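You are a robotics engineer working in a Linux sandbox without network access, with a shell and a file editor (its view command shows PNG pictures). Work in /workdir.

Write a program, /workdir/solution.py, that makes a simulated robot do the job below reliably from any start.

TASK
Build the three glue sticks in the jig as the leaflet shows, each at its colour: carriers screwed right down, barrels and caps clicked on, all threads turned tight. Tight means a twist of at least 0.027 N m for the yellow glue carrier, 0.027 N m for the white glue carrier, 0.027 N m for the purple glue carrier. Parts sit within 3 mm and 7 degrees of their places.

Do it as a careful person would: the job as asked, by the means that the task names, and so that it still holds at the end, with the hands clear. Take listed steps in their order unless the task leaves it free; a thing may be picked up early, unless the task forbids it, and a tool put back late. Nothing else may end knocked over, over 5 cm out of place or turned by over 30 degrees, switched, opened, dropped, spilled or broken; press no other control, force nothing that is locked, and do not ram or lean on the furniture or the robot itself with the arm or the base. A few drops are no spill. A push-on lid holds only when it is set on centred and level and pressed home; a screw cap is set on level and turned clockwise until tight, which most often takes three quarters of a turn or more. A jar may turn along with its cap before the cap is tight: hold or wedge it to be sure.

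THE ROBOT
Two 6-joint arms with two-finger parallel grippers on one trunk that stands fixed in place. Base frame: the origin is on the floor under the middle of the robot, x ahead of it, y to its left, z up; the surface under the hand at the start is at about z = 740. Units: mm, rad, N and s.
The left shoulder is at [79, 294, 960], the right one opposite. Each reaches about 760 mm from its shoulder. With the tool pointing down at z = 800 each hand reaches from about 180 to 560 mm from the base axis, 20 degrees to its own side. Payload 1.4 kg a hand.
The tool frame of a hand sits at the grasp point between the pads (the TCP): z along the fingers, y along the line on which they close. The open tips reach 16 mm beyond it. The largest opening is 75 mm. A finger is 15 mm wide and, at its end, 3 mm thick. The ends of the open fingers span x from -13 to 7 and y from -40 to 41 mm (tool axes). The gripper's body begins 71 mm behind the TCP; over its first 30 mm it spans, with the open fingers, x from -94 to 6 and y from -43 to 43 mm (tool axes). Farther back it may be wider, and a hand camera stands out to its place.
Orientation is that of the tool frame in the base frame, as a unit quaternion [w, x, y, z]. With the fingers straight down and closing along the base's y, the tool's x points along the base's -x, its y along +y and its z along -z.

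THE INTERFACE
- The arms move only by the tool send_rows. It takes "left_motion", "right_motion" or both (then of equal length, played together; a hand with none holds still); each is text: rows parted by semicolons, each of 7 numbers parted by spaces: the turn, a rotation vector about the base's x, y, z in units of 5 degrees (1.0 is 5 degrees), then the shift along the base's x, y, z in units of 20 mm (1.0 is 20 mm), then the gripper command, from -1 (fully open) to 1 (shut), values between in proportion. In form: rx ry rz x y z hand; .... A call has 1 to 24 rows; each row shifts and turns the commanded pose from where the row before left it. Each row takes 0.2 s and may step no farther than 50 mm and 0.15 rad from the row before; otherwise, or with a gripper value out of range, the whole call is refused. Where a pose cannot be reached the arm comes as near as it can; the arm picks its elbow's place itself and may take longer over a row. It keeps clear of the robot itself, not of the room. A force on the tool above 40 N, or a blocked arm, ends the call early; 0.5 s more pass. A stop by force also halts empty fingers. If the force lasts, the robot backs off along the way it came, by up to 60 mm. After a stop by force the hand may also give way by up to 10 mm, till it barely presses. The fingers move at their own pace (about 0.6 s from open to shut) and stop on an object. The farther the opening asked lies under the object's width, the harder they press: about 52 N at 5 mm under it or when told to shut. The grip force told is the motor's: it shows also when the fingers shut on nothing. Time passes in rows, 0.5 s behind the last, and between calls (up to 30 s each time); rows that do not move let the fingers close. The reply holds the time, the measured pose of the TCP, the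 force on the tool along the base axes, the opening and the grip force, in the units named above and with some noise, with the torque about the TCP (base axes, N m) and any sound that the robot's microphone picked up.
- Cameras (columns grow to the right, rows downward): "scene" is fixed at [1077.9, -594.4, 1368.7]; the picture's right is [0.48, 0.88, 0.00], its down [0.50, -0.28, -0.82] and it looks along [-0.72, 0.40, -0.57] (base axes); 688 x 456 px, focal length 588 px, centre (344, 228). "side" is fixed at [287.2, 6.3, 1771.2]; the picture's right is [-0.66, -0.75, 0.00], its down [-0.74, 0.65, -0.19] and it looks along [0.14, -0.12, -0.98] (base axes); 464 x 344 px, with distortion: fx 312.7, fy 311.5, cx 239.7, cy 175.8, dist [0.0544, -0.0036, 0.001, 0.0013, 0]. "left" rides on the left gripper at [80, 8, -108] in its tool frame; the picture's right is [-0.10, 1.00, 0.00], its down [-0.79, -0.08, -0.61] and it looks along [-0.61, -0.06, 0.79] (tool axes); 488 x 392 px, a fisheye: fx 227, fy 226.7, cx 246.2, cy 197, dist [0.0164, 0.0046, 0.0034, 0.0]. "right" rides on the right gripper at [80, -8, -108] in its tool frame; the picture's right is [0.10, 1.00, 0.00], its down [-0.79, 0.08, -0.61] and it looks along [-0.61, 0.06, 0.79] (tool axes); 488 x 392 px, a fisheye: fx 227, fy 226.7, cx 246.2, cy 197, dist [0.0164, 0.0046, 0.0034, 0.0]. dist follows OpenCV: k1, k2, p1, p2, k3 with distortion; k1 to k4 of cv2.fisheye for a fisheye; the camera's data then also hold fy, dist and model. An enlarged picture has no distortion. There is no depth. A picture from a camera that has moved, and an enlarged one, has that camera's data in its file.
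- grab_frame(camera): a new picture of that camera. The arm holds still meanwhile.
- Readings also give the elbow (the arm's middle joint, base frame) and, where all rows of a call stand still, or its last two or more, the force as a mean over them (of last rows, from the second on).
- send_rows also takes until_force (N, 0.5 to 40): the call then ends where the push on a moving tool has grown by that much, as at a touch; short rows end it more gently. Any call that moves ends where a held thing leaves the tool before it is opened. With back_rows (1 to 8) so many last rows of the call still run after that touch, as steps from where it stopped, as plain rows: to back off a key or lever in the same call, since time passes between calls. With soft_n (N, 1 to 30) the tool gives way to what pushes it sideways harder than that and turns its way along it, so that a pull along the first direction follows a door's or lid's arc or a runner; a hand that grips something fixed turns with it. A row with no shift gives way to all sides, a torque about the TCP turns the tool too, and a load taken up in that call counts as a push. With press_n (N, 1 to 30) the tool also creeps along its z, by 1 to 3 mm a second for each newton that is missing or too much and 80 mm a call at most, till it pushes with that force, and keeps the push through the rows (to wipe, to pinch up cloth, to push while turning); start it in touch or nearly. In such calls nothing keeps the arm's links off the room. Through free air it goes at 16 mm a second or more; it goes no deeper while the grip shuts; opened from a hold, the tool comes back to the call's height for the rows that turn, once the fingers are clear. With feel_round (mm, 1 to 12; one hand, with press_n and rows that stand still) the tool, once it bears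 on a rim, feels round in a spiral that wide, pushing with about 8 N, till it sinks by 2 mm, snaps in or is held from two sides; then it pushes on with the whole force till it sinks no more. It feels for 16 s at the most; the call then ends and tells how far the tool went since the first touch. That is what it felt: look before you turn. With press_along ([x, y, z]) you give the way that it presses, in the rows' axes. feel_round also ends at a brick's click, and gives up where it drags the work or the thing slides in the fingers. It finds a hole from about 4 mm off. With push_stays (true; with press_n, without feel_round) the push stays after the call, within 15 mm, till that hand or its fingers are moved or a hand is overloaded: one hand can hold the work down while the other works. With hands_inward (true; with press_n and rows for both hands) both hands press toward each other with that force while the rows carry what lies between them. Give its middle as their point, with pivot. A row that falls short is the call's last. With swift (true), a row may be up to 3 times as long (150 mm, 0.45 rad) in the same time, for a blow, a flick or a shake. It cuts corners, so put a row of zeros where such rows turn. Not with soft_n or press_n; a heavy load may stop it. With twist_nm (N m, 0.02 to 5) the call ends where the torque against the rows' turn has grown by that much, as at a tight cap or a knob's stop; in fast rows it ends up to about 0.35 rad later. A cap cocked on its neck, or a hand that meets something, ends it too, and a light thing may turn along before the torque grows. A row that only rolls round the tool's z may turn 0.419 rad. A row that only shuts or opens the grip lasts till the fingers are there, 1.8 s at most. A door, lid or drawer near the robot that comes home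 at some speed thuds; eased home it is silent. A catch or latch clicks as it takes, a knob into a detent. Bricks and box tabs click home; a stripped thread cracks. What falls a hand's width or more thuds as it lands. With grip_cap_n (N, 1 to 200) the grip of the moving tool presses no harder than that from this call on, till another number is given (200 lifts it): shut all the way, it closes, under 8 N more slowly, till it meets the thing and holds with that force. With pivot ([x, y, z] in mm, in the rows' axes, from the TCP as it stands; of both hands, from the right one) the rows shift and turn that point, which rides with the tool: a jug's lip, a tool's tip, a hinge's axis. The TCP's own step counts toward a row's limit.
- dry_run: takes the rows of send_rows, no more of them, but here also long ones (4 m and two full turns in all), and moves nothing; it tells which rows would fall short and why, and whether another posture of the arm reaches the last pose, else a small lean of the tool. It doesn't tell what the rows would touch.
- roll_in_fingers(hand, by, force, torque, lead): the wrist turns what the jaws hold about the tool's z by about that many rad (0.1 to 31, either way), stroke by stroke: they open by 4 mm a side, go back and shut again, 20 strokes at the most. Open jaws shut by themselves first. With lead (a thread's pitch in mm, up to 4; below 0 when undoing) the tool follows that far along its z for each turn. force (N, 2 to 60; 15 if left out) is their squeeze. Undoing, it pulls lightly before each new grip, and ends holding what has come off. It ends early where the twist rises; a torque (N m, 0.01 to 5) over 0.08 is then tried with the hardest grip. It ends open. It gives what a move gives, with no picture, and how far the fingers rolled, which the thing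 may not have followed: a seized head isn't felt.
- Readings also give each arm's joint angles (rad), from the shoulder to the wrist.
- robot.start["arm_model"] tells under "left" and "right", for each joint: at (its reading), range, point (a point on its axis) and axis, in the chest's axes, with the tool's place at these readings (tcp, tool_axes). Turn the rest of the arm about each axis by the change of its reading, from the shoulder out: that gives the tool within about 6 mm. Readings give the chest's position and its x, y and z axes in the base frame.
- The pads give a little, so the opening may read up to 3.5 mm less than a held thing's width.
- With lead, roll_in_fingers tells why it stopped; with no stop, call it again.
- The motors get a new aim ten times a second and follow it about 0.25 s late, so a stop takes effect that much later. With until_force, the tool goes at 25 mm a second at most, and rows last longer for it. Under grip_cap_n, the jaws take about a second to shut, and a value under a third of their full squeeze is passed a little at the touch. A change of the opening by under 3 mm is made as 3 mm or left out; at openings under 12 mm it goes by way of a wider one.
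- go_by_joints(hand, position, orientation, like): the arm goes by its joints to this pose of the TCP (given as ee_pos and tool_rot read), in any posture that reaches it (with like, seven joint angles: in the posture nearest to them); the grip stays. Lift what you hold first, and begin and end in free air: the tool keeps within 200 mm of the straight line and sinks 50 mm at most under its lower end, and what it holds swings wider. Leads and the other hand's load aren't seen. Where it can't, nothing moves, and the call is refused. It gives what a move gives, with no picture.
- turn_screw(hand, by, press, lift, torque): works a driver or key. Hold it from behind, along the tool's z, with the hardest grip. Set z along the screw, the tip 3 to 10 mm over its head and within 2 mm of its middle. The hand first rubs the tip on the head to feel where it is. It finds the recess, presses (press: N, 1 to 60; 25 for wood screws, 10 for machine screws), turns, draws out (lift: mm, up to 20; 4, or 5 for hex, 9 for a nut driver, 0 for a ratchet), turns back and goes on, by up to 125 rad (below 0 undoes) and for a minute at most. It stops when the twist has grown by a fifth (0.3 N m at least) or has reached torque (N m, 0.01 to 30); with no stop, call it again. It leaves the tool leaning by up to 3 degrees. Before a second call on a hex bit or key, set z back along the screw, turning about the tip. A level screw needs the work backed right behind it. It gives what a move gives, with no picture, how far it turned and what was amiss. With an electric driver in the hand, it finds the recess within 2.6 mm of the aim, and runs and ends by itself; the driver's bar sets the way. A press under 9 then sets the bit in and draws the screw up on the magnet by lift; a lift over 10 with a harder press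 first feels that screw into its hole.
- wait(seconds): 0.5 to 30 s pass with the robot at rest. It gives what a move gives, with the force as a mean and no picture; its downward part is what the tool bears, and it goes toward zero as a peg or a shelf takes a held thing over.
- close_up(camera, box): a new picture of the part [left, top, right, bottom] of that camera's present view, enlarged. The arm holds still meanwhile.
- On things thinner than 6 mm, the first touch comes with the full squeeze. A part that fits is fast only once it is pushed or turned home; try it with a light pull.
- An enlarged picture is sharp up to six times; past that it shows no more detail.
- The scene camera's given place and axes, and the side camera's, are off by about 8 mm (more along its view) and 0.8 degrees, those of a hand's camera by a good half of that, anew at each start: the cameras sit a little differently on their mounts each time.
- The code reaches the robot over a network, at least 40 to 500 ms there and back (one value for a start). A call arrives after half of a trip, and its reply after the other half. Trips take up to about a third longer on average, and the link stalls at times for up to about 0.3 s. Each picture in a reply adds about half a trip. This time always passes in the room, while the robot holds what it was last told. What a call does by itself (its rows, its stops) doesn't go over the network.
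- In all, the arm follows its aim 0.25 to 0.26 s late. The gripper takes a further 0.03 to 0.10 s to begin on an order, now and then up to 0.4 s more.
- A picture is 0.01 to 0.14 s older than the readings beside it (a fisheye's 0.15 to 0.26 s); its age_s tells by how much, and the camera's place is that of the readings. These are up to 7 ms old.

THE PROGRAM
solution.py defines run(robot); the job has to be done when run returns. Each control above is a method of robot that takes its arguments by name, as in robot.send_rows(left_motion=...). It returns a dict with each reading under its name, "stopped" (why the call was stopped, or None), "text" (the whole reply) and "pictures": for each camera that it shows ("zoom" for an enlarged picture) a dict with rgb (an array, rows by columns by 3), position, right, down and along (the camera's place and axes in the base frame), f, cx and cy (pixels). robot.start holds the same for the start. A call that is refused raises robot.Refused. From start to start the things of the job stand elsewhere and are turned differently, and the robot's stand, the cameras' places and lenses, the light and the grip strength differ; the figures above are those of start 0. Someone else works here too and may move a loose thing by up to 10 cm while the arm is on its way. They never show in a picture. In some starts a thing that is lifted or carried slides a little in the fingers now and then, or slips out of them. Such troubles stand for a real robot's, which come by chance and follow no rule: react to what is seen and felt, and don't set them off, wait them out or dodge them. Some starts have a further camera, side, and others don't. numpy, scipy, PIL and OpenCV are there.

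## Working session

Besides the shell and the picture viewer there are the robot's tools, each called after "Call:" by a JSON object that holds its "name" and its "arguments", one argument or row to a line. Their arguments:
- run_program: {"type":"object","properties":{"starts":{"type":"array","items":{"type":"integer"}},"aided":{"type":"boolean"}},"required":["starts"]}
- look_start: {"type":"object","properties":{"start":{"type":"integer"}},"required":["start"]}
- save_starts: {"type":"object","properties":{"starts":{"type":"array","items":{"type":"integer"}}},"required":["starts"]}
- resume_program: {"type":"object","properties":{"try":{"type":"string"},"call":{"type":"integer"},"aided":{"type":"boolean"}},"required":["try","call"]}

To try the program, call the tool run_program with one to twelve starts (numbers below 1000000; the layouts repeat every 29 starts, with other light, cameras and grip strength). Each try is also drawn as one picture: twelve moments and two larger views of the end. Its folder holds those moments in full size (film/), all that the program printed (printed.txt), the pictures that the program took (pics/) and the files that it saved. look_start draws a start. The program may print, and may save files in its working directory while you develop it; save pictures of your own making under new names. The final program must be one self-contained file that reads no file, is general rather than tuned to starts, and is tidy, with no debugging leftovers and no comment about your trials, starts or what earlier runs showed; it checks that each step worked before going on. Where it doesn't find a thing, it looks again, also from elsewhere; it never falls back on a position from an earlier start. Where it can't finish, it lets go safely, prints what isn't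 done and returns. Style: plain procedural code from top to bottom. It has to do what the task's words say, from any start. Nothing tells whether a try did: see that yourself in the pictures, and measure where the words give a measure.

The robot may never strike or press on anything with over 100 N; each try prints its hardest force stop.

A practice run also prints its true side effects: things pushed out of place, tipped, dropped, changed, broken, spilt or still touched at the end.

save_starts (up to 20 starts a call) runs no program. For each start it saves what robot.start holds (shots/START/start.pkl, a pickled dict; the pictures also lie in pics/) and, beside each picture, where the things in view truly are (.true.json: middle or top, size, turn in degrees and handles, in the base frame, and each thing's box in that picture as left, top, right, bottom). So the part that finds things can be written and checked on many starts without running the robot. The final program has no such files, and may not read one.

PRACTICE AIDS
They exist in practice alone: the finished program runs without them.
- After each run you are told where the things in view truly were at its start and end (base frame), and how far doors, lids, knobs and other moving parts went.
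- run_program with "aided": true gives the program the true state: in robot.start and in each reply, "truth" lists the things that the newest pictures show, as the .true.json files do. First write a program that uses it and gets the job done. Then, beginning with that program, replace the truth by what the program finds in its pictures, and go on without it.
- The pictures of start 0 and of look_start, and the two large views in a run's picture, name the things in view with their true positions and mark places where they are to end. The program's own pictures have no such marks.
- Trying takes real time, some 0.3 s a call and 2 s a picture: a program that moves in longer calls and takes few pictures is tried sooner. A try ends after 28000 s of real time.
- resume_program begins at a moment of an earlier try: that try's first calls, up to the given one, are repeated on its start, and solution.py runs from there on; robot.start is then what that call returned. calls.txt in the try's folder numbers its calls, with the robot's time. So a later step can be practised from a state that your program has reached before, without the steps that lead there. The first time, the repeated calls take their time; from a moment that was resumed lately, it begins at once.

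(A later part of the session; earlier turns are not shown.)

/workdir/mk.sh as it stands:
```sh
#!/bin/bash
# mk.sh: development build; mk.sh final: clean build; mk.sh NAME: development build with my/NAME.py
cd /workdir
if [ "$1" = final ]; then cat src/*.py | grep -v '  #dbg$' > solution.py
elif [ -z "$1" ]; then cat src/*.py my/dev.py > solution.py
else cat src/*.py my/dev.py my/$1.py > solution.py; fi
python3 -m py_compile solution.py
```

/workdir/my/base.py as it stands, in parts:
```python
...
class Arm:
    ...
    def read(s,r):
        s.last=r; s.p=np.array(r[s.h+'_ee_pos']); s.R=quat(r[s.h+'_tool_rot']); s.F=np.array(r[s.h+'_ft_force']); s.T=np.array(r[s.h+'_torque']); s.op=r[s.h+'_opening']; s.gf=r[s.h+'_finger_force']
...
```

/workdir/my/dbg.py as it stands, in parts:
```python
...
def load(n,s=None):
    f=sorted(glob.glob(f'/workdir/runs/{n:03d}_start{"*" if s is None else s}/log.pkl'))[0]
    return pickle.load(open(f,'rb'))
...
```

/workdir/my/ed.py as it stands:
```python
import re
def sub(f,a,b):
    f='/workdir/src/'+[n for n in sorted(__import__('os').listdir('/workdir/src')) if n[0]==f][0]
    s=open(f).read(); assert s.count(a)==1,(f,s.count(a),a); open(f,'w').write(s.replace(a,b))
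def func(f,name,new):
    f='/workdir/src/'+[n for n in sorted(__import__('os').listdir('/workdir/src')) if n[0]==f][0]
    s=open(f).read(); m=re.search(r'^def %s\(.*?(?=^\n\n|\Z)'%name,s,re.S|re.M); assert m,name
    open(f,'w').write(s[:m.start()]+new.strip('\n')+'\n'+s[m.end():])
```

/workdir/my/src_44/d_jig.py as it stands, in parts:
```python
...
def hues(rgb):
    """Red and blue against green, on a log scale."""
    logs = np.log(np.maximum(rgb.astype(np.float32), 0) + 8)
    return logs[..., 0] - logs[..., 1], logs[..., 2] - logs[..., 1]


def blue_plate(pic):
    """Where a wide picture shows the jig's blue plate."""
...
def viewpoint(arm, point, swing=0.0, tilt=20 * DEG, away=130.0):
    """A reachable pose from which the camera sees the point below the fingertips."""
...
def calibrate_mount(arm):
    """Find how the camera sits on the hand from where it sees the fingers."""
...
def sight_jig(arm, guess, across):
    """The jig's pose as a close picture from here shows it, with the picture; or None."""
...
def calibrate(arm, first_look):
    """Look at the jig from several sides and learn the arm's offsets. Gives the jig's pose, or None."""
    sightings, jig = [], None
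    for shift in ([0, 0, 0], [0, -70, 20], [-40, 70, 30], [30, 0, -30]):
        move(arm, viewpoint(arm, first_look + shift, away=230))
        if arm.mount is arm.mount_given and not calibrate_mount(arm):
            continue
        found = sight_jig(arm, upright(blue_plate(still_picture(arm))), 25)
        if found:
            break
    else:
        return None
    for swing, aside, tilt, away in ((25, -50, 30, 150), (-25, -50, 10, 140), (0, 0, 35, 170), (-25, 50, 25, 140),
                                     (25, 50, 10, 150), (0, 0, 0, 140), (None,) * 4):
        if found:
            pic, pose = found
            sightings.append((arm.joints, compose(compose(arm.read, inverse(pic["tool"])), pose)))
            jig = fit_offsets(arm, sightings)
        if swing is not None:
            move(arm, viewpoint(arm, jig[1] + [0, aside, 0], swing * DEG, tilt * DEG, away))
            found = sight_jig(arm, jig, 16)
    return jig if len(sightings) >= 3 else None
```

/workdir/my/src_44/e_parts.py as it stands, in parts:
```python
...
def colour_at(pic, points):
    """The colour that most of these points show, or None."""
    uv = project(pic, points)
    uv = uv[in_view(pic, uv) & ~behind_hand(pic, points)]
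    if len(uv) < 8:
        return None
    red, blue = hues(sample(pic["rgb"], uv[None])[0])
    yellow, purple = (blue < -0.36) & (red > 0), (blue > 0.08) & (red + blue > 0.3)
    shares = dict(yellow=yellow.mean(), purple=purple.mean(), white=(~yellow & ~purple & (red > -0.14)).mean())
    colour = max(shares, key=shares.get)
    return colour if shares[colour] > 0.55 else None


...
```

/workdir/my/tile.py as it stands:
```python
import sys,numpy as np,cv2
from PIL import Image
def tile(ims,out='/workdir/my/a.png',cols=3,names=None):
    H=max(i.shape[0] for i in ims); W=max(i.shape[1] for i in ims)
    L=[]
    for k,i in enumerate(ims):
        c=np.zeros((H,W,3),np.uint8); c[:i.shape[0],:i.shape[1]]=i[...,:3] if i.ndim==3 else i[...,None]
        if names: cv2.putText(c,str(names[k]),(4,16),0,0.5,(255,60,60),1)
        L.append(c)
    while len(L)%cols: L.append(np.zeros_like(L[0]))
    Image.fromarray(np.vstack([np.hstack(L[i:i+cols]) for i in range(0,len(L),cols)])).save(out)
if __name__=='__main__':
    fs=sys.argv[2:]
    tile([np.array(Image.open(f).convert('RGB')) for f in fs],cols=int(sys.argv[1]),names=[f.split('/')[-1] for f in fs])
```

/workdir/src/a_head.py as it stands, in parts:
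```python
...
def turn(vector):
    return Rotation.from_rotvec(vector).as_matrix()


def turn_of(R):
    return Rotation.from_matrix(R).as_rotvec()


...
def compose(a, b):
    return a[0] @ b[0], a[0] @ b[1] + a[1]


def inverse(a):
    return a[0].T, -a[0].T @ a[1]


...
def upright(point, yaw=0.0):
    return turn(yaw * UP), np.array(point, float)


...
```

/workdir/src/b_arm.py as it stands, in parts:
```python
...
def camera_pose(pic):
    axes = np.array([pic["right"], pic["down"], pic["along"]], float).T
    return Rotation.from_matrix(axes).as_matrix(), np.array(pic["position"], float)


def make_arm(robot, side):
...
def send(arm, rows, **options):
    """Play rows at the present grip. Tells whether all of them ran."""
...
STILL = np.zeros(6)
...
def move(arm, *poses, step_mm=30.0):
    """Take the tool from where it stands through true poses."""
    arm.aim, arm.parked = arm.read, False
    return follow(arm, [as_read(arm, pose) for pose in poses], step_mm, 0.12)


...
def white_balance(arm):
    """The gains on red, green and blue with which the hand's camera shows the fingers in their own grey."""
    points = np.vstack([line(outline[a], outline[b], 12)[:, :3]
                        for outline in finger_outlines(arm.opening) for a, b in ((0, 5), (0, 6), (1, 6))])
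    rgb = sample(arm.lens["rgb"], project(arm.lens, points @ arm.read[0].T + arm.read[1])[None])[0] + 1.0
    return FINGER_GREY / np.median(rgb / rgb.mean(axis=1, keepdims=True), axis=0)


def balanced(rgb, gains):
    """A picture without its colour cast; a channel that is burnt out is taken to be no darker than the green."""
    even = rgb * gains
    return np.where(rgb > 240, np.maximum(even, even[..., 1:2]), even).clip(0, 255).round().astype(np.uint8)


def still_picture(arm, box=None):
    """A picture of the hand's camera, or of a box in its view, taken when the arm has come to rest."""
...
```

```bash
cd /workdir && cat > my/x.py <<'E'
from ed import *
sub('e','''    yellow, purple = (blue < -0.36) & (red > 0), (blue > 0.08) & (red + blue > 0.3)
''','''    yellow, purple = (blue < -0.3) & (red > -0.1), (blue > 0.04) & (red > 0.08)
''')
sub('d','''    sightings, jig = [], None
    for shift in ([0, 0, 0], [0, -70, 20], [-40, 70, 30], [30, 0, -30]):
        move(arm, viewpoint(arm, first_look + shift, away=230))
        if arm.mount is arm.mount_given and not calibrate_mount(arm):
            continue
        found = sight_jig(arm, upright(blue_plate(still_picture(arm))), 25)
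''','''    sightings, jig, plate = [], None, first_look
    for attempt, shift in enumerate(([0, 0, 0], [-20, 0, 0], [0, -70, 20], [-40, 70, 30], [30, 0, -30])):
        move(arm, viewpoint(arm, (plate if attempt % 2 else first_look) + shift, away=230))
        if arm.mount is arm.mount_given and not calibrate_mount(arm):
            continue
        plate = blue_plate(still_picture(arm))
        found = sight_jig(arm, upright(plate), 25)
''')
E
cd my && python3 x.py && cat > cast8.py <<'E'
from dbg import *
import json,re
data=pickle.load(open('cast7.pkl','rb'))
for k in sorted(data,key=lambda k:(k[2],k[1],k[0])):
    sh=[]
    for x in data[k]:
        red,blue=hues(x[2]); yellow, purple = (blue < -0.3) & (red > -0.1), (blue > 0.04) & (red > 0.08)
        sh.append(dict(yellow=yellow.mean(), purple=purple.mean(), white=(~yellow & ~purple & (red > -0.14)).mean())[k[2]])
    print(k,np.sort(sh)[:5])
class R: pass
# wide pictures of the runs
for d in sorted(glob.glob('/workdir/runs/039_*')+glob.glob('/workdir/runs/045_*')):
    m=re.findall(r'offsets right \[.*?\] \[(.*?)\]',open(d+'/out.txt').read())
    jig=np.array(m[-1].split(),float) if m else np.zeros(3)
    cks=glob.glob(d+'/ck_*.pkl')
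    if cks:
        cell=pickle.load(open(cks[0],'rb'))[1]; arms=dict(right=cell.right,left=cell.left)
        for arm in arms.values():
            arm.read=compose(camera_pose(arm.lens),inverse(arm.mount_given)); arm.opening=75.0; arm.gains=white_balance(arm)
    else:
        r=R(); r.start=pickle.load(open('/workdir/shots/216/start.pkl','rb')); arms={s:make_arm(r,s) for s in('right','left')}
    o=[]
    for f in sorted(glob.glob(d+'/pics/*_right.png')+glob.glob(d+'/pics/*_left.png')):
        if '/000_' in f: continue
        side=f[:-4].split('_')[-1]
        pic={k:(np.array(v) if isinstance(v,list) else v) for k,v in json.load(open(f[:-3]+'json')).items()}
        rgb=cv2.imread(f)[:,:,::-1].copy()
        o.append('%s %s %s'%(side[0],(blue_plate(dict(pic,rgb=rgb))-jig)[:2].round(),(blue_plate(dict(pic,rgb=balanced(rgb,arms[side].gains)))-jig)[:2].round()))
    print(d[-14:],o)
E
python3 cast8.py
```

```text
('far', 'barrel', 'purple') [0.89 0.9  0.9  0.9  0.91]
('near', 'barrel', 'purple') [0.79 0.82 0.82 0.82 0.83]
('far', 'cap', 'purple') [1. 1. 1. 1. 1.]
('near', 'cap', 'purple') [0.62 0.67 0.68 0.75 0.75]
('far', 'carrier', 'purple') [1. 1. 1. 1. 1.]
('near', 'carrier', 'purple') [0.43 0.9  0.93 0.99 0.99]
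('far', 'core', 'purple') [1. 1. 1. 1. 1.]
('near', 'core', 'purple') [0.94 0.95 0.99 1.   1.  ]
('far', 'knob', 'purple') [1. 1. 1. 1. 1.]
('near', 'knob', 'purple') [0.89 0.92 0.93 0.96 0.97]
('far', 'barrel', 'white') [0.96 0.96 0.96 0.97 0.98]
('near', 'barrel', 'white') [0.89 0.9  0.9  0.91 0.91]
('far', 'cap', 'white') [1. 1. 1. 1. 1.]
('near', 'cap', 'white') [1. 1. 1. 1. 1.]
('far', 'carrier', 'white') [1. 1. 1. 1. 1.]
('near', 'carrier', 'white') [1. 1. 1. 1. 1.]
('far', 'core', 'white') [1. 1. 1. 1. 1.]
('near', 'core', 'white') [1. 1. 1. 1. 1.]
('far', 'knob', 'white') [1. 1. 1. 1. 1.]
('near', 'knob', 'white') [1. 1. 1. 1. 1.]
('far', 'barrel', 'yellow') [0.99 0.99 1.   1.   1.  ]
('near', 'barrel', 'yellow') [0.88 0.88 0.89 0.89 0.9 ]
('far', 'cap', 'yellow') [1. 1. 1. 1. 1.]
('near', 'cap', 'yellow') [0.54 0.58 0.62 0.67 0.67]
('far', 'carrier', 'yellow') [1. 1. 1. 1. 1.]
('near', 'carrier', 'yellow') [0.99 0.99 0.99 1.   1.  ]
('far', 'core', 'yellow') [1. 1. 1. 1. 1.]
('near', 'core', 'yellow') [0.93 0.95 0.97 0.98 0.98]
('far', 'knob', 'yellow') [0.99 1.   1.   1.   1.  ]
('near', 'knob', 'yellow') [0.75 0.82 0.84 0.85 0.93]
ns/039_start12 ['r [-1.  1.] [-1.  1.]', 'l [  7. -23.] [  7. -23.]', 'l [  7. -23.] [  7. -23.]', 'l [  7. -23.] [  7. -23.]', 'l [  7. -23.] [  7. -23.]', 'l [  7. -23.] [  7. -23.]']
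ns/039_start51 ['r [-16.  -7.] [-16.  -7.]', 'l [ 36. -63.] [ 36. -59.]']
ns/039_start53 ['r [  3. -10.] [  3. -10.]', 'l [-9. -6.] [-9. -6.]']
ns/039_start58 ['r [12. -2.] [12. -2.]', 'l [4. 2.] [-0.  2.]']
ns/039_start59 ['r [ 20. -27.] [ 20. -27.]', 'l [-12.  33.] [-12.  33.]']
uns/039_start6 ['r [4. 3.] [4. 3.]', 'l [ 12. -17.] [ 12. -17.]']
ns/039_start60 ['r [-1. -4.] [-1. -4.]', 'l [-5. -4.] [-5. -4.]']
ns/039_start61 ['r [11.  6.] [11.  6.]', 'l [-5. -2.] [-5. -2.]']
ns/039_start64 ['r [ 1. -5.] [ 1. -5.]', 'l [ 17. -21.] [ 17. -21.]']
ns/039_start66 ['r [6. 2.] [6. 2.]', 'l [-30.   6.] [-30.   6.]']
ns/039_start69 ['r [3. 4.] [3. 4.]', 'l [ 23. -20.] [ 23. -20.]']
ns/039_start70 ['r [-9. 17.] [-9. 17.]', 'l [ 11. -27.] [ 11. -31.]']
s/045_start209 ['r [ 1. -5.] [ 1. -5.]', 'l [ 13. -21.] [ 13. -21.]']
s/045_start210 ['r [-11.   7.] [-11.   7.]', 'l [13. -5.] [ 9. -5.]']
s/045_start211 ['r [-1.  2.] [-1.  2.]', 'l [-25.  14.] [-25.  14.]']
s/045_start212 ['r [25. 15.] [25. 15.]', 'l [17. -1.] [13. -5.]']
s/045_start213 ['r [ 9. -5.] [ 9. -5.]', 'l [  5. -25.] [  5. -25.]']
s/045_start214 ['r [-10.   5.] [-10.   5.]', 'l [  2. -15.] [  6. -15.]']
s/045_start215 ['r [-1.  5.] [-1.  5.]', 'l [  7. -31.] [  7. -31.]']
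s/045_start216 ['r [ 440. -560.] [ 468. -148.]', 'r [ 352. -560.] [ 464. -148.]', 'r [ 480. -532.] [ 476. -140.]', 'r [ 448. -544.] [ 468. -148.]']
s/045_start217 ['r [37. 29.] [37. 29.]', 'l [ 1. 25.] [ 1. 25.]']
s/045_start218 ['r [13. -1.] [13. -1.]', 'l [ 5. -9.] [ 5. -9.]']
s/045_start219 ['r [  0. -22.] [ -4. -22.]', 'l [-16.   2.] [-16.   2.]']
s/045_start220 ['r [-7. 35.] [-7. 35.]', 'l [-15.  15.] [-15.  15.]']
```

```bash
cd /workdir && grep -c moving runs/039_start12/out.txt; grep -c moving runs/045_*/out.txt; cat my/st.py; cd my; python3 st.py 45 | cut -c1-260 | head -80
```

```text
125
runs/045_start209/out.txt:0
runs/045_start210/out.txt:20
runs/045_start211/out.txt:34
runs/045_start212/out.txt:3
runs/045_start213/out.txt:74
runs/045_start214/out.txt:13
runs/045_start215/out.txt:7
runs/045_start216/out.txt:0
runs/045_start217/out.txt:0
runs/045_start218/out.txt:21
runs/045_start219/out.txt:18
runs/045_start220/out.txt:6
import re,glob,sys,numpy as np
np.set_printoptions(precision=2,suppress=True,linewidth=220)
def vec(s): return np.array([float(x) for x in s.split(',')])
for d in sorted(glob.glob('/workdir/runs/%03d_start*'%int(sys.argv[1]))):
    L=[l for l in open(d+'/calls_full.txt')]
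    rows=[]
    for l in L:
        m=re.match(r'\s*\[(\d+) .*?send_rows r (\{.*?\}) \[(.*?)\] F \[(.*?)\] T \[(.*?)\] op (\S+) (\S+)',l)
        if m: rows.append((int(m[1]),m[2],vec(m[3]),vec(m[4]),vec(m[5]),float(m[6]),float(m[7])))
    S=[];last=-99
    for i,r in enumerate(rows):
        if re.search(r"'grip_cap_n': [3-9]\b",r[1]):
            if r[0]-last>25: S.append([])
            last=r[0]; S[-1].append(rows[i:i+3])
    for s in S[:int(sys.argv[2]) if len(sys.argv)>2 else 3]:
        free=np.array([[b[4][2],c[4][2]] for a,b,c in s[:-4]]); fl=np.array([np.hypot(*x[3][:2]) for t in s[:-4] for x in t[1:]])
        if len(free): print(d[-3:],'n',len(s),'free Tz %.2f..%.2f'%(free.min(),free.max()),'Fl %.1f/%.1f'%(fl.mean(),fl.max()),'| last',' | '.join('%.2f %.2f F %.0f %.0f g %.0f'%(b[4][2],c[4][2],np.hypot(*b[3][:2]),np.hypot(*c[3][:2]),c[6]) for a,b,c in s[-4:]))
209 n 14 free Tz -0.01..0.05 Fl 3.5/5.4 | last 0.01 -0.01 F 3 5 g 8 | 0.02 0.03 F 2 4 g 8 | 0.06 0.11 F 3 2 g 10 | 0.04 0.10 F 3 1 g 10
209 n 13 free Tz -0.01..0.05 Fl 2.6/7.9 | last 0.03 0.03 F 2 4 g 11 | 0.06 0.10 F 6 3 g 9 | 0.14 0.12 F 3 3 g 9 | 0.14 0.08 F 5 4 g 9
209 n 13 free Tz -0.02..0.04 Fl 3.3/4.6 | last -0.03 0.06 F 2 2 g 13 | 0.07 0.13 F 2 1 g 9 | 0.12 0.13 F 5 4 g 10 | 0.19 0.14 F 4 3 g 10
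210 n 14 free Tz -0.01..0.08 Fl 3.8/9.1 | last 0.04 0.01 F 3 1 g 9 | 0.01 0.04 F 1 6 g 10 | 0.17 0.21 F 2 4 g 10 | 0.13 0.17 F 6 5 g 9
210 n 14 free Tz -0.03..0.06 Fl 3.6/6.0 | last 0.08 -0.01 F 1 5 g 9 | 0.00 0.01 F 5 4 g 9 | 0.17 0.17 F 3 2 g 9 | 0.17 0.19 F 2 2 g 9
210 n 14 free Tz -0.02..0.05 Fl 3.4/5.4 | last 0.02 0.10 F 1 2 g 10 | 0.01 0.00 F 2 5 g 10 | 0.17 0.17 F 3 2 g 10 | 0.20 0.16 F 1 6 g 9
211 n 21 free Tz -0.06..0.10 Fl 3.8/8.6 | last 0.04 0.19 F 0 4 g 11 | 0.11 0.14 F 4 3 g 9 | 0.13 0.20 F 4 5 g 11 | 0.16 0.15 F 4 5 g 10
211 n 14 free Tz -0.03..0.08 Fl 4.0/8.4 | last 0.07 0.07 F 0 4 g 9 | 0.04 0.02 F 1 5 g 9 | 0.06 0.09 F 1 5 g 10 | 0.03 0.13 F 4 5 g 9
211 n 14 free Tz -0.01..0.09 Fl 4.5/8.7 | last 0.04 0.01 F 3 4 g 12 | 0.04 0.06 F 2 7 g 6 | 0.16 0.15 F 1 9 g 11 | 0.15 0.12 F 4 4 g 12
212 n 13 free Tz -0.02..0.07 Fl 3.6/7.9 | last 0.03 0.06 F 3 1 g 10 | 0.09 0.21 F 4 5 g 10 | 0.14 0.15 F 2 2 g 10 | 0.16 0.16 F 2 5 g 7
212 n 13 free Tz 0.00..0.08 Fl 2.4/4.5 | last 0.03 0.03 F 2 1 g 7 | 0.05 0.17 F 4 4 g 11 | 0.15 0.14 F 3 2 g 11 | 0.15 0.16 F 2 1 g 10
212 n 13 free Tz -0.02..0.06 Fl 2.3/4.1 | last 0.05 0.02 F 4 2 g 6 | 0.03 0.16 F 3 3 g 11 | 0.14 0.17 F 3 3 g 12 | 0.17 0.14 F 4 2 g 12
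213 n 13 free Tz 0.00..0.05 Fl 3.1/7.9 | last 0.05 0.02 F 2 4 g 6 | 0.05 0.12 F 3 1 g 11 | 0.16 0.15 F 2 3 g 11 | 0.17 0.17 F 2 4 g 11
213 n 13 free Tz -0.05..0.05 Fl 2.7/4.1 | last 0.07 0.02 F 3 3 g 11 | 0.03 0.13 F 1 1 g 7 | 0.12 0.11 F 0 4 g 9 | 0.19 0.19 F 1 3 g 11
213 n 13 free Tz -0.01..0.06 Fl 2.8/4.7 | last 0.00 0.02 F 4 5 g 11 | 0.03 0.18 F 3 0 g 9 | 0.13 0.16 F 1 3 g 8 | 0.11 0.17 F 1 3 g 9
214 n 21 free Tz -0.02..0.08 Fl 3.8/7.4 | last 0.06 0.19 F 4 5 g 11 | 0.14 0.21 F 2 3 g 10 | 0.14 0.17 F 4 4 g 10 | 0.18 0.18 F 2 5 g 9
214 n 14 free Tz 0.01..0.06 Fl 3.2/6.4 | last 0.06 0.03 F 2 6 g 10 | 0.02 0.03 F 3 5 g 10 | 0.10 0.15 F 5 5 g 10 | 0.09 -0.01 F 6 0 g 20
214 n 14 free Tz 0.01..0.08 Fl 3.4/6.7 | last -0.02 0.00 F 3 5 g 8 | 0.05 0.04 F 2 3 g 8 | 0.10 0.07 F 4 5 g 9 | 0.07 0.10 F 2 3 g 8
215 n 13 free Tz -0.02..0.07 Fl 3.0/4.9 | last 0.05 0.03 F 7 1 g 13 | 0.05 0.12 F 4 1 g 10 | 0.09 0.13 F 2 3 g 7 | 0.03 0.09 F 4 1 g 6
215 n 13 free Tz 0.00..0.09 Fl 2.2/3.9 | last 0.03 0.02 F 2 2 g 6 | 0.07 0.17 F 3 2 g 9 | 0.10 0.13 F 1 3 g 7 | 0.07 0.10 F 3 2 g 6
215 n 13 free Tz 0.00..0.05 Fl 2.1/3.4 | last 0.05 0.00 F 2 3 g 12 | 0.09 0.13 F 1 3 g 8 | 0.14 0.16 F 1 3 g 10 | 0.16 0.15 F 1 2 g 10
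217 n 18 free Tz 0.00..0.08 Fl 3.2/5.7 | last 0.06 0.05 F 1 4 g 10 | 0.01 0.08 F 2 4 g 11 | 0.16 0.12 F 4 5 g 10 | 0.18 0.11 F 5 5 g 12
217 n 15 free Tz 0.00..0.07 Fl 4.0/7.8 | last 0.04 0.02 F 1 6 g 8 | 0.04 0.12 F 3 5 g 10 | 0.09 0.11 F 1 4 g 10 | 0.08 0.13 F 3 5 g 11
217 n 13 free Tz -0.01..0.07 Fl 4.4/8.6 | last 0.06 0.05 F 5 5 g 7 | 0.04 0.11 F 5 3 g 11 | 0.17 0.12 F 4 5 g 11 | 0.15 0.11 F 4 3 g 11
218 n 15 free Tz 0.01..0.06 Fl 4.0/6.2 | last 0.04 0.02 F 2 5 g 12 | 0.03 0.02 F 5 6 g 13 | 0.14 0.11 F 2 5 g 10 | 0.18 0.11 F 4 5 g 10
218 n 15 free Tz -0.03..0.06 Fl 4.0/6.6 | last 0.04 0.05 F 2 5 g 12 | 0.10 0.10 F 2 5 g 7 | 0.08 0.10 F 4 2 g 11 | 0.10 0.11 F 1 1 g 10
218 n 14 free Tz 0.00..0.07 Fl 3.9/5.8 | last 0.01 0.05 F 4 9 g 9 | 0.03 0.04 F 5 6 g 11 | 0.16 0.15 F 5 5 g 10 | 0.18 0.19 F 3 4 g 10
219 n 13 free Tz -0.01..0.05 Fl 3.3/4.6 | last 0.07 0.05 F 1 3 g 7 | 0.07 0.22 F 1 3 g 8 | 0.10 0.18 F 2 6 g 8 | 0.15 0.15 F 4 4 g 8
219 n 13 free Tz -0.04..0.06 Fl 2.8/5.0 | last 0.02 0.03 F 5 3 g 7 | 0.06 0.10 F 4 0 g 8 | 0.11 0.08 F 3 3 g 8 | 0.06 0.12 F 4 7 g 9
219 n 12 free Tz -0.01..0.09 Fl 3.0/5.0 | last 0.01 0.03 F 0 4 g 11 | 0.02 0.04 F 2 1 g 13 | 0.02 0.11 F 3 3 g 8 | 0.09 0.13 F 4 4 g 9
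220 n 13 free Tz -0.02..0.07 Fl 3.2/6.2 | last 0.01 0.02 F 1 4 g 11 | 0.08 0.16 F 5 4 g 10 | 0.13 0.14 F 1 4 g 11 | 0.16 0.12 F 4 2 g 12
220 n 13 free Tz 0.00..0.11 Fl 3.1/4.9 | last 0.03 0.04 F 3 3 g 6 | 0.07 0.15 F 4 4 g 8 | 0.17 0.18 F 2 3 g 10 | 0.16 0.16 F 4 3 g 12
220 n 13 free Tz -0.03..0.06 Fl 2.4/4.5 | last 0.00 0.01 F 3 1 g 10 | 0.02 0.22 F 4 3 g 10 | 0.15 0.17 F 1 2 g 10 | 0.18 0.13 F 5 4 g 9
```

```bash
cd /workdir && grep moving runs/045_start213/out.txt | head -30; grep moving runs/045_start211/out.txt | head -12; grep moving runs/039_start12/out.txt | head -12; grep -B3 -A3 moving runs/045_start218/out.txt | cut -c1-200 | head -40
```

```text
moving [-0.99  0.41  0.45]
moving [-0.89  0.51  0.36]
moving [-0.89  0.51  0.37]
moving [-0.89  0.41  0.38]
moving [-0.89  0.41  0.38]
moving [-0.83  0.77 -0.33]
moving [-0.74  0.76 -0.13]
moving [-0.74  0.76 -0.13]
moving [-0.74  0.76 -0.13]
moving [-0.75  0.75 -0.13]
moving [-0.59  0.97 -0.11]
moving [-0.67  0.87 -0.1 ]
moving [-0.56  0.87 -0.09]
moving [-0.64  0.88 -0.17]
moving [-0.63  0.88 -0.16]
moving [-0.61  0.85 -0.55]
moving [-0.62  0.84 -0.55]
moving [-0.73  0.84 -0.55]
moving [-0.64  0.84 -0.56]
moving [-0.64  0.84 -0.56]
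moving [-0.52  0.81 -0.28]
moving [-0.61  0.81 -0.37]
moving [-0.6   0.81 -0.36]
moving [-0.6   0.8  -0.36]
moving [-0.59  0.8  -0.35]
moving [-0.54  1.02 -0.28]
moving [-0.55  1.01 -0.27]
moving [-0.56  1.01 -0.28]
moving [-0.57  1.01 -0.28]
moving [-0.57  1.01 -0.18]
moving [-0.89 -0.19  0.59]
moving [-0.79 -0.19  0.59]
moving [-0.89 -0.19  0.59]
moving [-0.9  -0.18  0.59]
moving [-0.9  -0.18  0.59]
moving [-0.67 -0.02  0.8 ]
moving [-0.89 -0.12  0.53]
moving [-0.8  -0.12  0.6 ]
moving [-0.91 -0.12  0.49]
moving [-0.91 -0.12  0.47]
moving [-0.6   0.06  0.8 ]
moving [-0.77  0.84  0.96]
moving [-0.36  1.01 -0.33]
moving [-0.46  1.01 -0.33]
moving [-0.46  1.01 -0.23]
moving [-0.36  1.   -0.33]
moving [-0.36  0.9  -0.33]
moving [-0.35  0.9  -0.32]
moving [-0.35  0.9  -0.32]
moving [-0.35  1.   -0.31]
moving [-0.34  0.99 -0.3 ]
moving [-0.34  0.99 -0.3 ]
moving [-0.34  0.99 -0.3 ]
moving [-0.44  0.98 -0.39]
#34 gauge knob [437.49 -73.99 755.7 ] ax [-47.66  39.24] yaw 167.2 0.82
gripped knob white held [-15.09  -0.    19.91] ax [58.58  0.  ] yaw -152.2 y -0.1587807575691329 opening 29.9
#35 lifted [-15.56   0.    19.51] ax [58.85 -0.06] yaw -151.7 0.85
moving [-0.22 -1.   -0.47]
moving [-0.22 -1.   -0.57]
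moving [-0.22 -1.   -0.47]
moving [-0.22 -0.99 -0.47]
moving [-0.22 -0.99 -0.47]
#36 lifted [-15.56  -0.04  19.49] ax [58.91  0.12] yaw -151.2 0.73
set down [503.1   95.38 752.03] goal [503.04  96.14 745.69] lean 14.8 steps 3 force 1.5 [ 2.1 -2.2  3. ]
== plan knob white left [ 30.   -40.73 -45.38  30.  ] [ 462.32 -107.46  740.01] t 261.4
--
#155   rehearse 13 [-0.22  0.37  1.07]
#156 #157   free carrier [ 0.16  0.42 44.32] lean [0.25 0.06] m 0.97 0.92
  start [ 0.57 -1.41 -1.35]
moving [-0.62  0.1  -0.9 ]
#158   rehearse 7 [-0.85  0.63  0.63]
#159   rehearse 13 [0.72 1.85 1.87]
#160 #161   free carrier [ 0.04  0.14 44.38] lean [0.19 0.07] m 0.97 0.91
--
INSTALLED carrier yellow True 19.912817777851956
CHECKPOINT carrier_white call 460
== plan carrier white left [ 30.   -18.84 -44.49  30.  ] [ 470.06 -102.59  741.05] t 924.2
moving [-0.61  0.66  0.51]
#192 seen left [('carrier', 'white', 50, [422.0, 174.0, 742.0])]
#193 gauge carrier [421.03 172.52 740.77] ax [ 0.38 -0.16] yaw -0.0 0.82
#194 gauge carrier [420.48 172.35 741.08] ax [ 0.79 -0.34] yaw -0.0 0.85
--
#299   rehearse 14 [-0.08  1.62  0.62]
#300 #301   free carrier [-0.04 -0.04 40.44] lean [0.26 0.28] m 0.95 0.96
  start [-2.29  0.53 -2.22]
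moving [-0.79 -0.36 -0.93]
#302   rehearse 7 [ 2.88 -0.18  2.55]
moving [-0.45  0.93  0.  ]
#303   rehearse 14 [ 1.29 -0.54  0.23]
#304 #305   free carrier [ 0.11  0.08 40.24] lean [ 0.07 -0.01] m 0.97 0.92
  start [0.03 0.32 0.81]
--
  start [-0.61 -0.9  -0.38]
#310 #311   free carrier [ 0.08  0.03 34.24] lean [ 0.06 -0.1 ] m 0.97 0.90
```

```bash
cd /workdir && cat > my/m1.py <<'E'
def body(robot):
    for side in ('right','left'):
        arm=make_arm(robot,side)
        print(side,'start',arm.mount_given[1],arm.read[1],robot.start[side+'_tool_rot'])
        for k in range(4):
            if k==2: move(arm,(turn([0.1,-0.3,0.5])@arm.read[0],arm.read[1]+[20,0,10]))
            send(arm,[STILL]*3)
            r=robot.grab_frame(camera=side); pic=r['pictures'][side]
            m=compose(inverse(arm.read),camera_pose(pic))
            print(k,m[1],np.degrees(turn_of(m[0]@arm.mount_given[0].T)),arm.read[1],[k for k in r if k!='pictures'][:4])
E
./mk.sh m1
```

```text
(no output)
```

Call:
{"name": "run_program", "arguments": {
  "starts": [213,211,209]
}}

```text
start 213: the program ran to its end; ended at 17 s after 18 calls; force stops 0; side effects: none; picture: runs/049_start213/film.png
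truly, at the start (base frame, mm): yellow twist knob middle [514.0, 17.0, 774.0], turned -113.0 degrees; yellow glue core middle [558.0, -84.0, 778.0], turned -113.0 degrees; white twist knob middle [484.0, -52.0, 774.0], turned -113.0 degrees; white glue core middle [617.0, 54.0, 778.0], turned -113.0 degrees; purple twist knob middle [543.0, 86.0, 774.0], turned -113.0 degrees; purple glue core middle [587.0, -15.0, 778.0], turned -113.0 degrees; yellow glue carrier middle [411.0, -21.0, 750.0], turned -113.0 degrees; yellow stick barrel middle [548.0, -598.0, 786.0], turned -94.0 degrees; yellow sample cap middle [428.0, -664.0, 758.0], turned -94.0 degrees; white glue carrier middle [440.0, 48.0, 750.0], turned -113.0 degrees; white stick barrel middle [554.0, -523.0, 786.0], turned -94.0 degrees; white sample cap middle [439.0, -514.0, 758.0], turned -94.0 degrees; purple glue carrier middle [469.0, 117.0, 750.0], turned -113.0 degrees; purple stick barrel middle [543.0, -673.0, 786.0], turned -94.0 degrees; purple sample cap middle [433.0, -589.0, 758.0], turned -94.0 degrees; kitting tray middle [514.0, 17.0, 745.0], turned -113.0 degrees
truly, at the end (base frame, mm): yellow twist knob middle [514.0, 17.0, 774.0], turned -113.0 degrees; yellow glue core middle [558.0, -84.0, 778.0], turned -113.0 degrees; white twist knob middle [484.0, -52.0, 774.0], turned -113.0 degrees; white glue core middle [617.0, 54.0, 778.0], turned -113.0 degrees; purple twist knob middle [543.0, 86.0, 774.0], turned -113.0 degrees; purple glue core middle [587.0, -15.0, 778.0], turned -113.0 degrees; yellow glue carrier middle [411.0, -21.0, 750.0], turned -113.0 degrees; yellow stick barrel middle [548.0, -598.0, 786.0], turned -94.0 degrees; yellow sample cap middle [428.0, -664.0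, 758.0], turned -94.0 degrees; white glue carrier middle [440.0, 48.0, 750.0], turned -113.0 degrees; white stick barrel middle [554.0, -523.0, 786.0], turned -94.0 degrees; white sample cap middle [439.0, -514.0, 758.0], turned -94.0 degrees; purple glue carrier middle [469.0, 117.0, 750.0], turned -113.0 degrees; purple stick barrel middle [543.0, -673.0, 786.0], turned -94.0 degrees; purple sample cap middle [433.0, -589.0, 758.0], turned -94.0 degrees; kitting tray middle [514.0, 17.0, 745.0], turned -113.0 degrees

start 211: the program ran to its end; ended at 16 s after 18 calls; force stops 0; side effects: none; picture: runs/049_start211/film.png
truly, at the start (base frame, mm): yellow twist knob middle [493.0, 174.0, 774.0], turned -81.0 degrees; yellow glue core middle [583.0, 112.0, 778.0], turned -81.0 degrees; white twist knob middle [504.0, 100.0, 774.0], turned -81.0 degrees; white glue core middle [561.0, 260.0, 778.0], turned -81.0 degrees; purple twist knob middle [482.0, 248.0, 774.0], turned -81.0 degrees; purple glue core middle [572.0, 186.0, 778.0], turned -81.0 degrees; yellow glue carrier middle [425.0, 88.0, 750.0], turned -81.0 degrees; yellow stick barrel middle [539.0, -386.0, 786.0], turned -95.0 degrees; yellow sample cap middle [418.0, -452.0, 758.0], turned -95.0 degrees; white glue carrier middle [414.0, 162.0, 750.0], turned -81.0 degrees; white stick barrel middle [545.0, -312.0, 786.0], turned -95.0 degrees; white sample cap middle [431.0, -302.0, 758.0], turned -95.0 degrees; purple glue carrier middle [402.0, 236.0, 750.0], turned -81.0 degrees; purple stick barrel middle [533.0, -461.0, 786.0], turned -95.0 degrees; purple sample cap middle [424.0, -377.0, 758.0], turned -95.0 degrees; kitting tray middle [479.0, -381.0, 745.0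], turned -95.0 degrees
truly, at the end (base frame, mm): yellow twist knob middle [493.0, 174.0, 774.0], turned -81.0 degrees; yellow glue core middle [583.0, 112.0, 778.0], turned -81.0 degrees; white twist knob middle [504.0, 100.0, 774.0], turned -81.0 degrees; white glue core middle [561.0, 260.0, 778.0], turned -81.0 degrees; purple twist knob middle [482.0, 248.0, 774.0], turned -81.0 degrees; purple glue core middle [572.0, 186.0, 778.0], turned -81.0 degrees; yellow glue carrier middle [425.0, 88.0, 750.0], turned -81.0 degrees; yellow stick barrel middle [539.0, -386.0, 786.0], turned -95.0 degrees; yellow sample cap middle [418.0, -452.0, 758.0], turned -95.0 degrees; white glue carrier middle [414.0, 162.0, 750.0], turned -81.0 degrees; white stick barrel middle [545.0, -312.0, 786.0], turned -95.0 degrees; white sample cap middle [431.0, -302.0, 758.0], turned -95.0 degrees; purple glue carrier middle [402.0, 236.0, 750.0], turned -81.0 degrees; purple stick barrel middle [533.0, -461.0, 786.0], turned -95.0 degrees; purple sample cap middle [424.0, -377.0, 758.0], turned -95.0 degrees; kitting tray middle [479.0, -381.0, 745.0], turned -95.0 degrees

start 209: the program ran to its end; ended at 15 s after 18 calls; force stops 0; side effects: none; picture: runs/049_start209/film.png
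truly, at the start (base frame, mm): yellow twist knob middle [472.0, 179.0, 774.0], turned -108.0 degrees; yellow glue core middle [524.0, 83.0, 778.0], turned -108.0 degrees; white twist knob middle [448.0, 108.0, 774.0], turned -108.0 degrees; white glue core middle [571.0, 225.0, 778.0], turned -108.0 degrees; purple twist knob middle [495.0, 250.0, 774.0], turned -108.0 degrees; purple glue core middle [548.0, 154.0, 778.0], turned -108.0 degrees; yellow glue carrier middle [372.0, 133.0, 750.0], turned -108.0 degrees; yellow stick barrel middle [527.0, -457.0, 786.0], turned -82.0 degrees; yellow sample cap middle [424.0, -548.0, 758.0], turned -82.0 degrees; white glue carrier middle [396.0, 204.0, 750.0], turned -108.0 degrees; white stick barrel middle [516.0, -383.0, 786.0], turned -82.0 degrees; white sample cap middle [402.0, -400.0, 758.0], turned -82.0 degrees; purple glue carrier middle [420.0, 275.0, 750.0], turned -108.0 degrees; purple stick barrel middle [538.0, -532.0, 786.0], turned -82.0 degrees; purple sample cap middle [413.0, -474.0, 758.0], turned -82.0 degrees; kitting tray middle [468.0, -466.0, 745.0], turned -82.0 degrees
truly, at the end (base frame, mm): yellow twist knob middle [472.0, 179.0, 774.0], turned -108.0 degrees; yellow glue core middle [524.0, 83.0, 778.0], turned -108.0 degrees; white twist knob middle [448.0, 108.0, 774.0], turned -108.0 degrees; white glue core middle [571.0, 225.0, 778.0], turned -108.0 degrees; purple twist knob middle [495.0, 250.0, 774.0], turned -108.0 degrees; purple glue core middle [548.0, 154.0, 778.0], turned -108.0 degrees; yellow glue carrier middle [372.0, 133.0, 750.0], turned -108.0 degrees; yellow stick barrel middle [527.0, -457.0, 786.0], turned -82.0 degrees; yellow sample cap middle [424.0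, -548.0, 758.0], turned -82.0 degrees; white glue carrier middle [396.0, 204.0, 750.0], turned -108.0 degrees; white stick barrel middle [516.0, -383.0, 786.0], turned -82.0 degrees; white sample cap middle [402.0, -400.0, 758.0], turned -82.0 degrees; purple glue carrier middle [420.0, 275.0, 750.0], turned -108.0 degrees; purple stick barrel middle [538.0, -532.0, 786.0], turned -82.0 degrees; purple sample cap middle [413.0, -474.0, 758.0], turned -82.0 degrees; kitting tray middle [468.0, -466.0, 745.0], turned -82.0 degrees
```

```bash
cd /workdir && cat runs/046_*/out.txt | cut -c1-200
```

```text
cat: 'runs/046_*/out.txt': No such file or directory
```

```bash
cd /workdir && cat runs/049_*/out.txt | cut -c1-200
```

```text
right start [  79.92   -7.51 -107.54] [ 299.5 -394.4  958.8] [-0.002, 0.001, 1.0, -0.003]
0 [  79.92   -7.51 -107.54] [ 0.01  0.01 -0.01] [ 299.6 -394.4  958.8] ['stopped', 'text', 'taken']
1 [  79.92   -7.51 -107.54] [ 0.01  0.02 -0.01] [ 299.6 -394.4  958.8] ['stopped', 'text', 'taken']
2 [  80.18   -7.51 -107.48] [-0.01  0.03 -0.06] [ 319.7 -393.7  969.2] ['stopped', 'text', 'taken']
3 [  80.1    -7.56 -107.45] [-0.01  0.03 -0.06] [ 319.6 -393.7  969.2] ['stopped', 'text', 'taken']
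left start [  80.09    7.01 -107.05] [332.1 290.6 992. ] [0.002, 0.001, 1.0, -0.002]
0 [  79.77    6.91 -107.21] [ 0.01  0.11 -0.02] [332.  290.7 992. ] ['stopped', 'text', 'taken']
1 [  79.87    6.91 -107.21] [ 0.01  0.11 -0.02] [332.1 290.7 992. ] ['stopped', 'text', 'taken']
2 [  80.21    7.24 -107.22] [-0.02  0.07 -0.03] [ 352.4  290.8 1001.4] ['stopped', 'text', 'taken']
3 [  80.27    7.29 -107.34] [-0.02  0.07 -0.02] [ 352.4  290.8 1001.3] ['stopped', 'text', 'taken']
END real 12 cpu 0 sim 15 calls 18
right start [  81.92   -8.21 -105.75] [ 296.2 -399.9  958.1] [-0.003, 0.001, 1.0, -0.004]
0 [  81.92   -8.21 -105.75] [ 0.01  0.01 -0.02] [ 296.3 -399.8  958.1] ['stopped', 'text', 'taken']
1 [  81.92   -8.21 -105.75] [ 0.01  0.01 -0.02] [ 296.3 -399.8  958.1] ['stopped', 'text', 'taken']
2 [  82.06   -7.71 -106.24] [ 0.09  0.09 -0.01] [ 315.6 -399.9  967.4] ['stopped', 'text', 'taken']
3 [  82.03   -7.71 -106.33] [ 0.09  0.09 -0.02] [ 315.6 -399.9  967.4] ['stopped', 'text', 'taken']
left start [  79.53    7.51 -107.17] [317.4 235.8 958.9] [0.0, 0.002, 1.0, 0.002]
0 [  79.63    7.41 -107.07] [-0.   -0.02 -0.01] [317.4 235.9 959. ] ['stopped', 'text', 'taken']
1 [  79.63    7.41 -107.07] [-0.   -0.02 -0.01] [317.4 235.9 959. ] ['stopped', 'text', 'taken']
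2 [  79.96    7.17 -107.12] [ 0.02 -0.05  0.01] [336.3 235.6 968.8] ['stopped', 'text', 'taken']
3 [  79.91    7.26 -107.1 ] [ 0.02 -0.05  0.01] [336.3 235.6 968.8] ['stopped', 'text', 'taken']
END real 12 cpu 1 sim 16 calls 18
right start [  79.29   -7.36 -107.5 ] [ 256.4 -469.   997.4] [-0.001, 0.002, 1.0, -0.003]
0 [  79.29   -7.58 -107.49] [-0.1   0.01  0.  ] [ 256.6 -469.1  997.4] ['stopped', 'text', 'taken']
1 [  79.29   -7.48 -107.49] [-0.1   0.01  0.  ] [ 256.6 -469.1  997.4] ['stopped', 'text', 'taken']
2 [  79.81   -7.85 -107.45] [-0.19  0.05  0.04] [ 276.1 -469.2 1006.8] ['stopped', 'text', 'taken']
3 [  79.76   -7.76 -107.44] [-0.2   0.05  0.04] [ 276.1 -469.2 1006.8] ['stopped', 'text', 'taken']
left start [  80.32    7.44 -106.91] [357.2 168.7 959.3] [0.001, 0.002, 1.0, -0.003]
0 [  80.1     7.44 -107.07] [0.01 0.1  0.  ] [357.2 168.7 959.3] ['stopped', 'text', 'taken']
1 [  80.1     7.44 -107.07] [0.01 0.1  0.  ] [357.2 168.7 959.3] ['stopped', 'text', 'taken']
2 [  80.32    8.08 -107.36] [ 0.11 -0.05  0.13] [376.3 168.9 968.7] ['stopped', 'text', 'taken']
3 [  80.32    8.08 -107.36] [ 0.11 -0.05  0.14] [376.3 168.9 968.7] ['stopped', 'text', 'taken']
END real 12 cpu 1 sim 16 calls 18
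```

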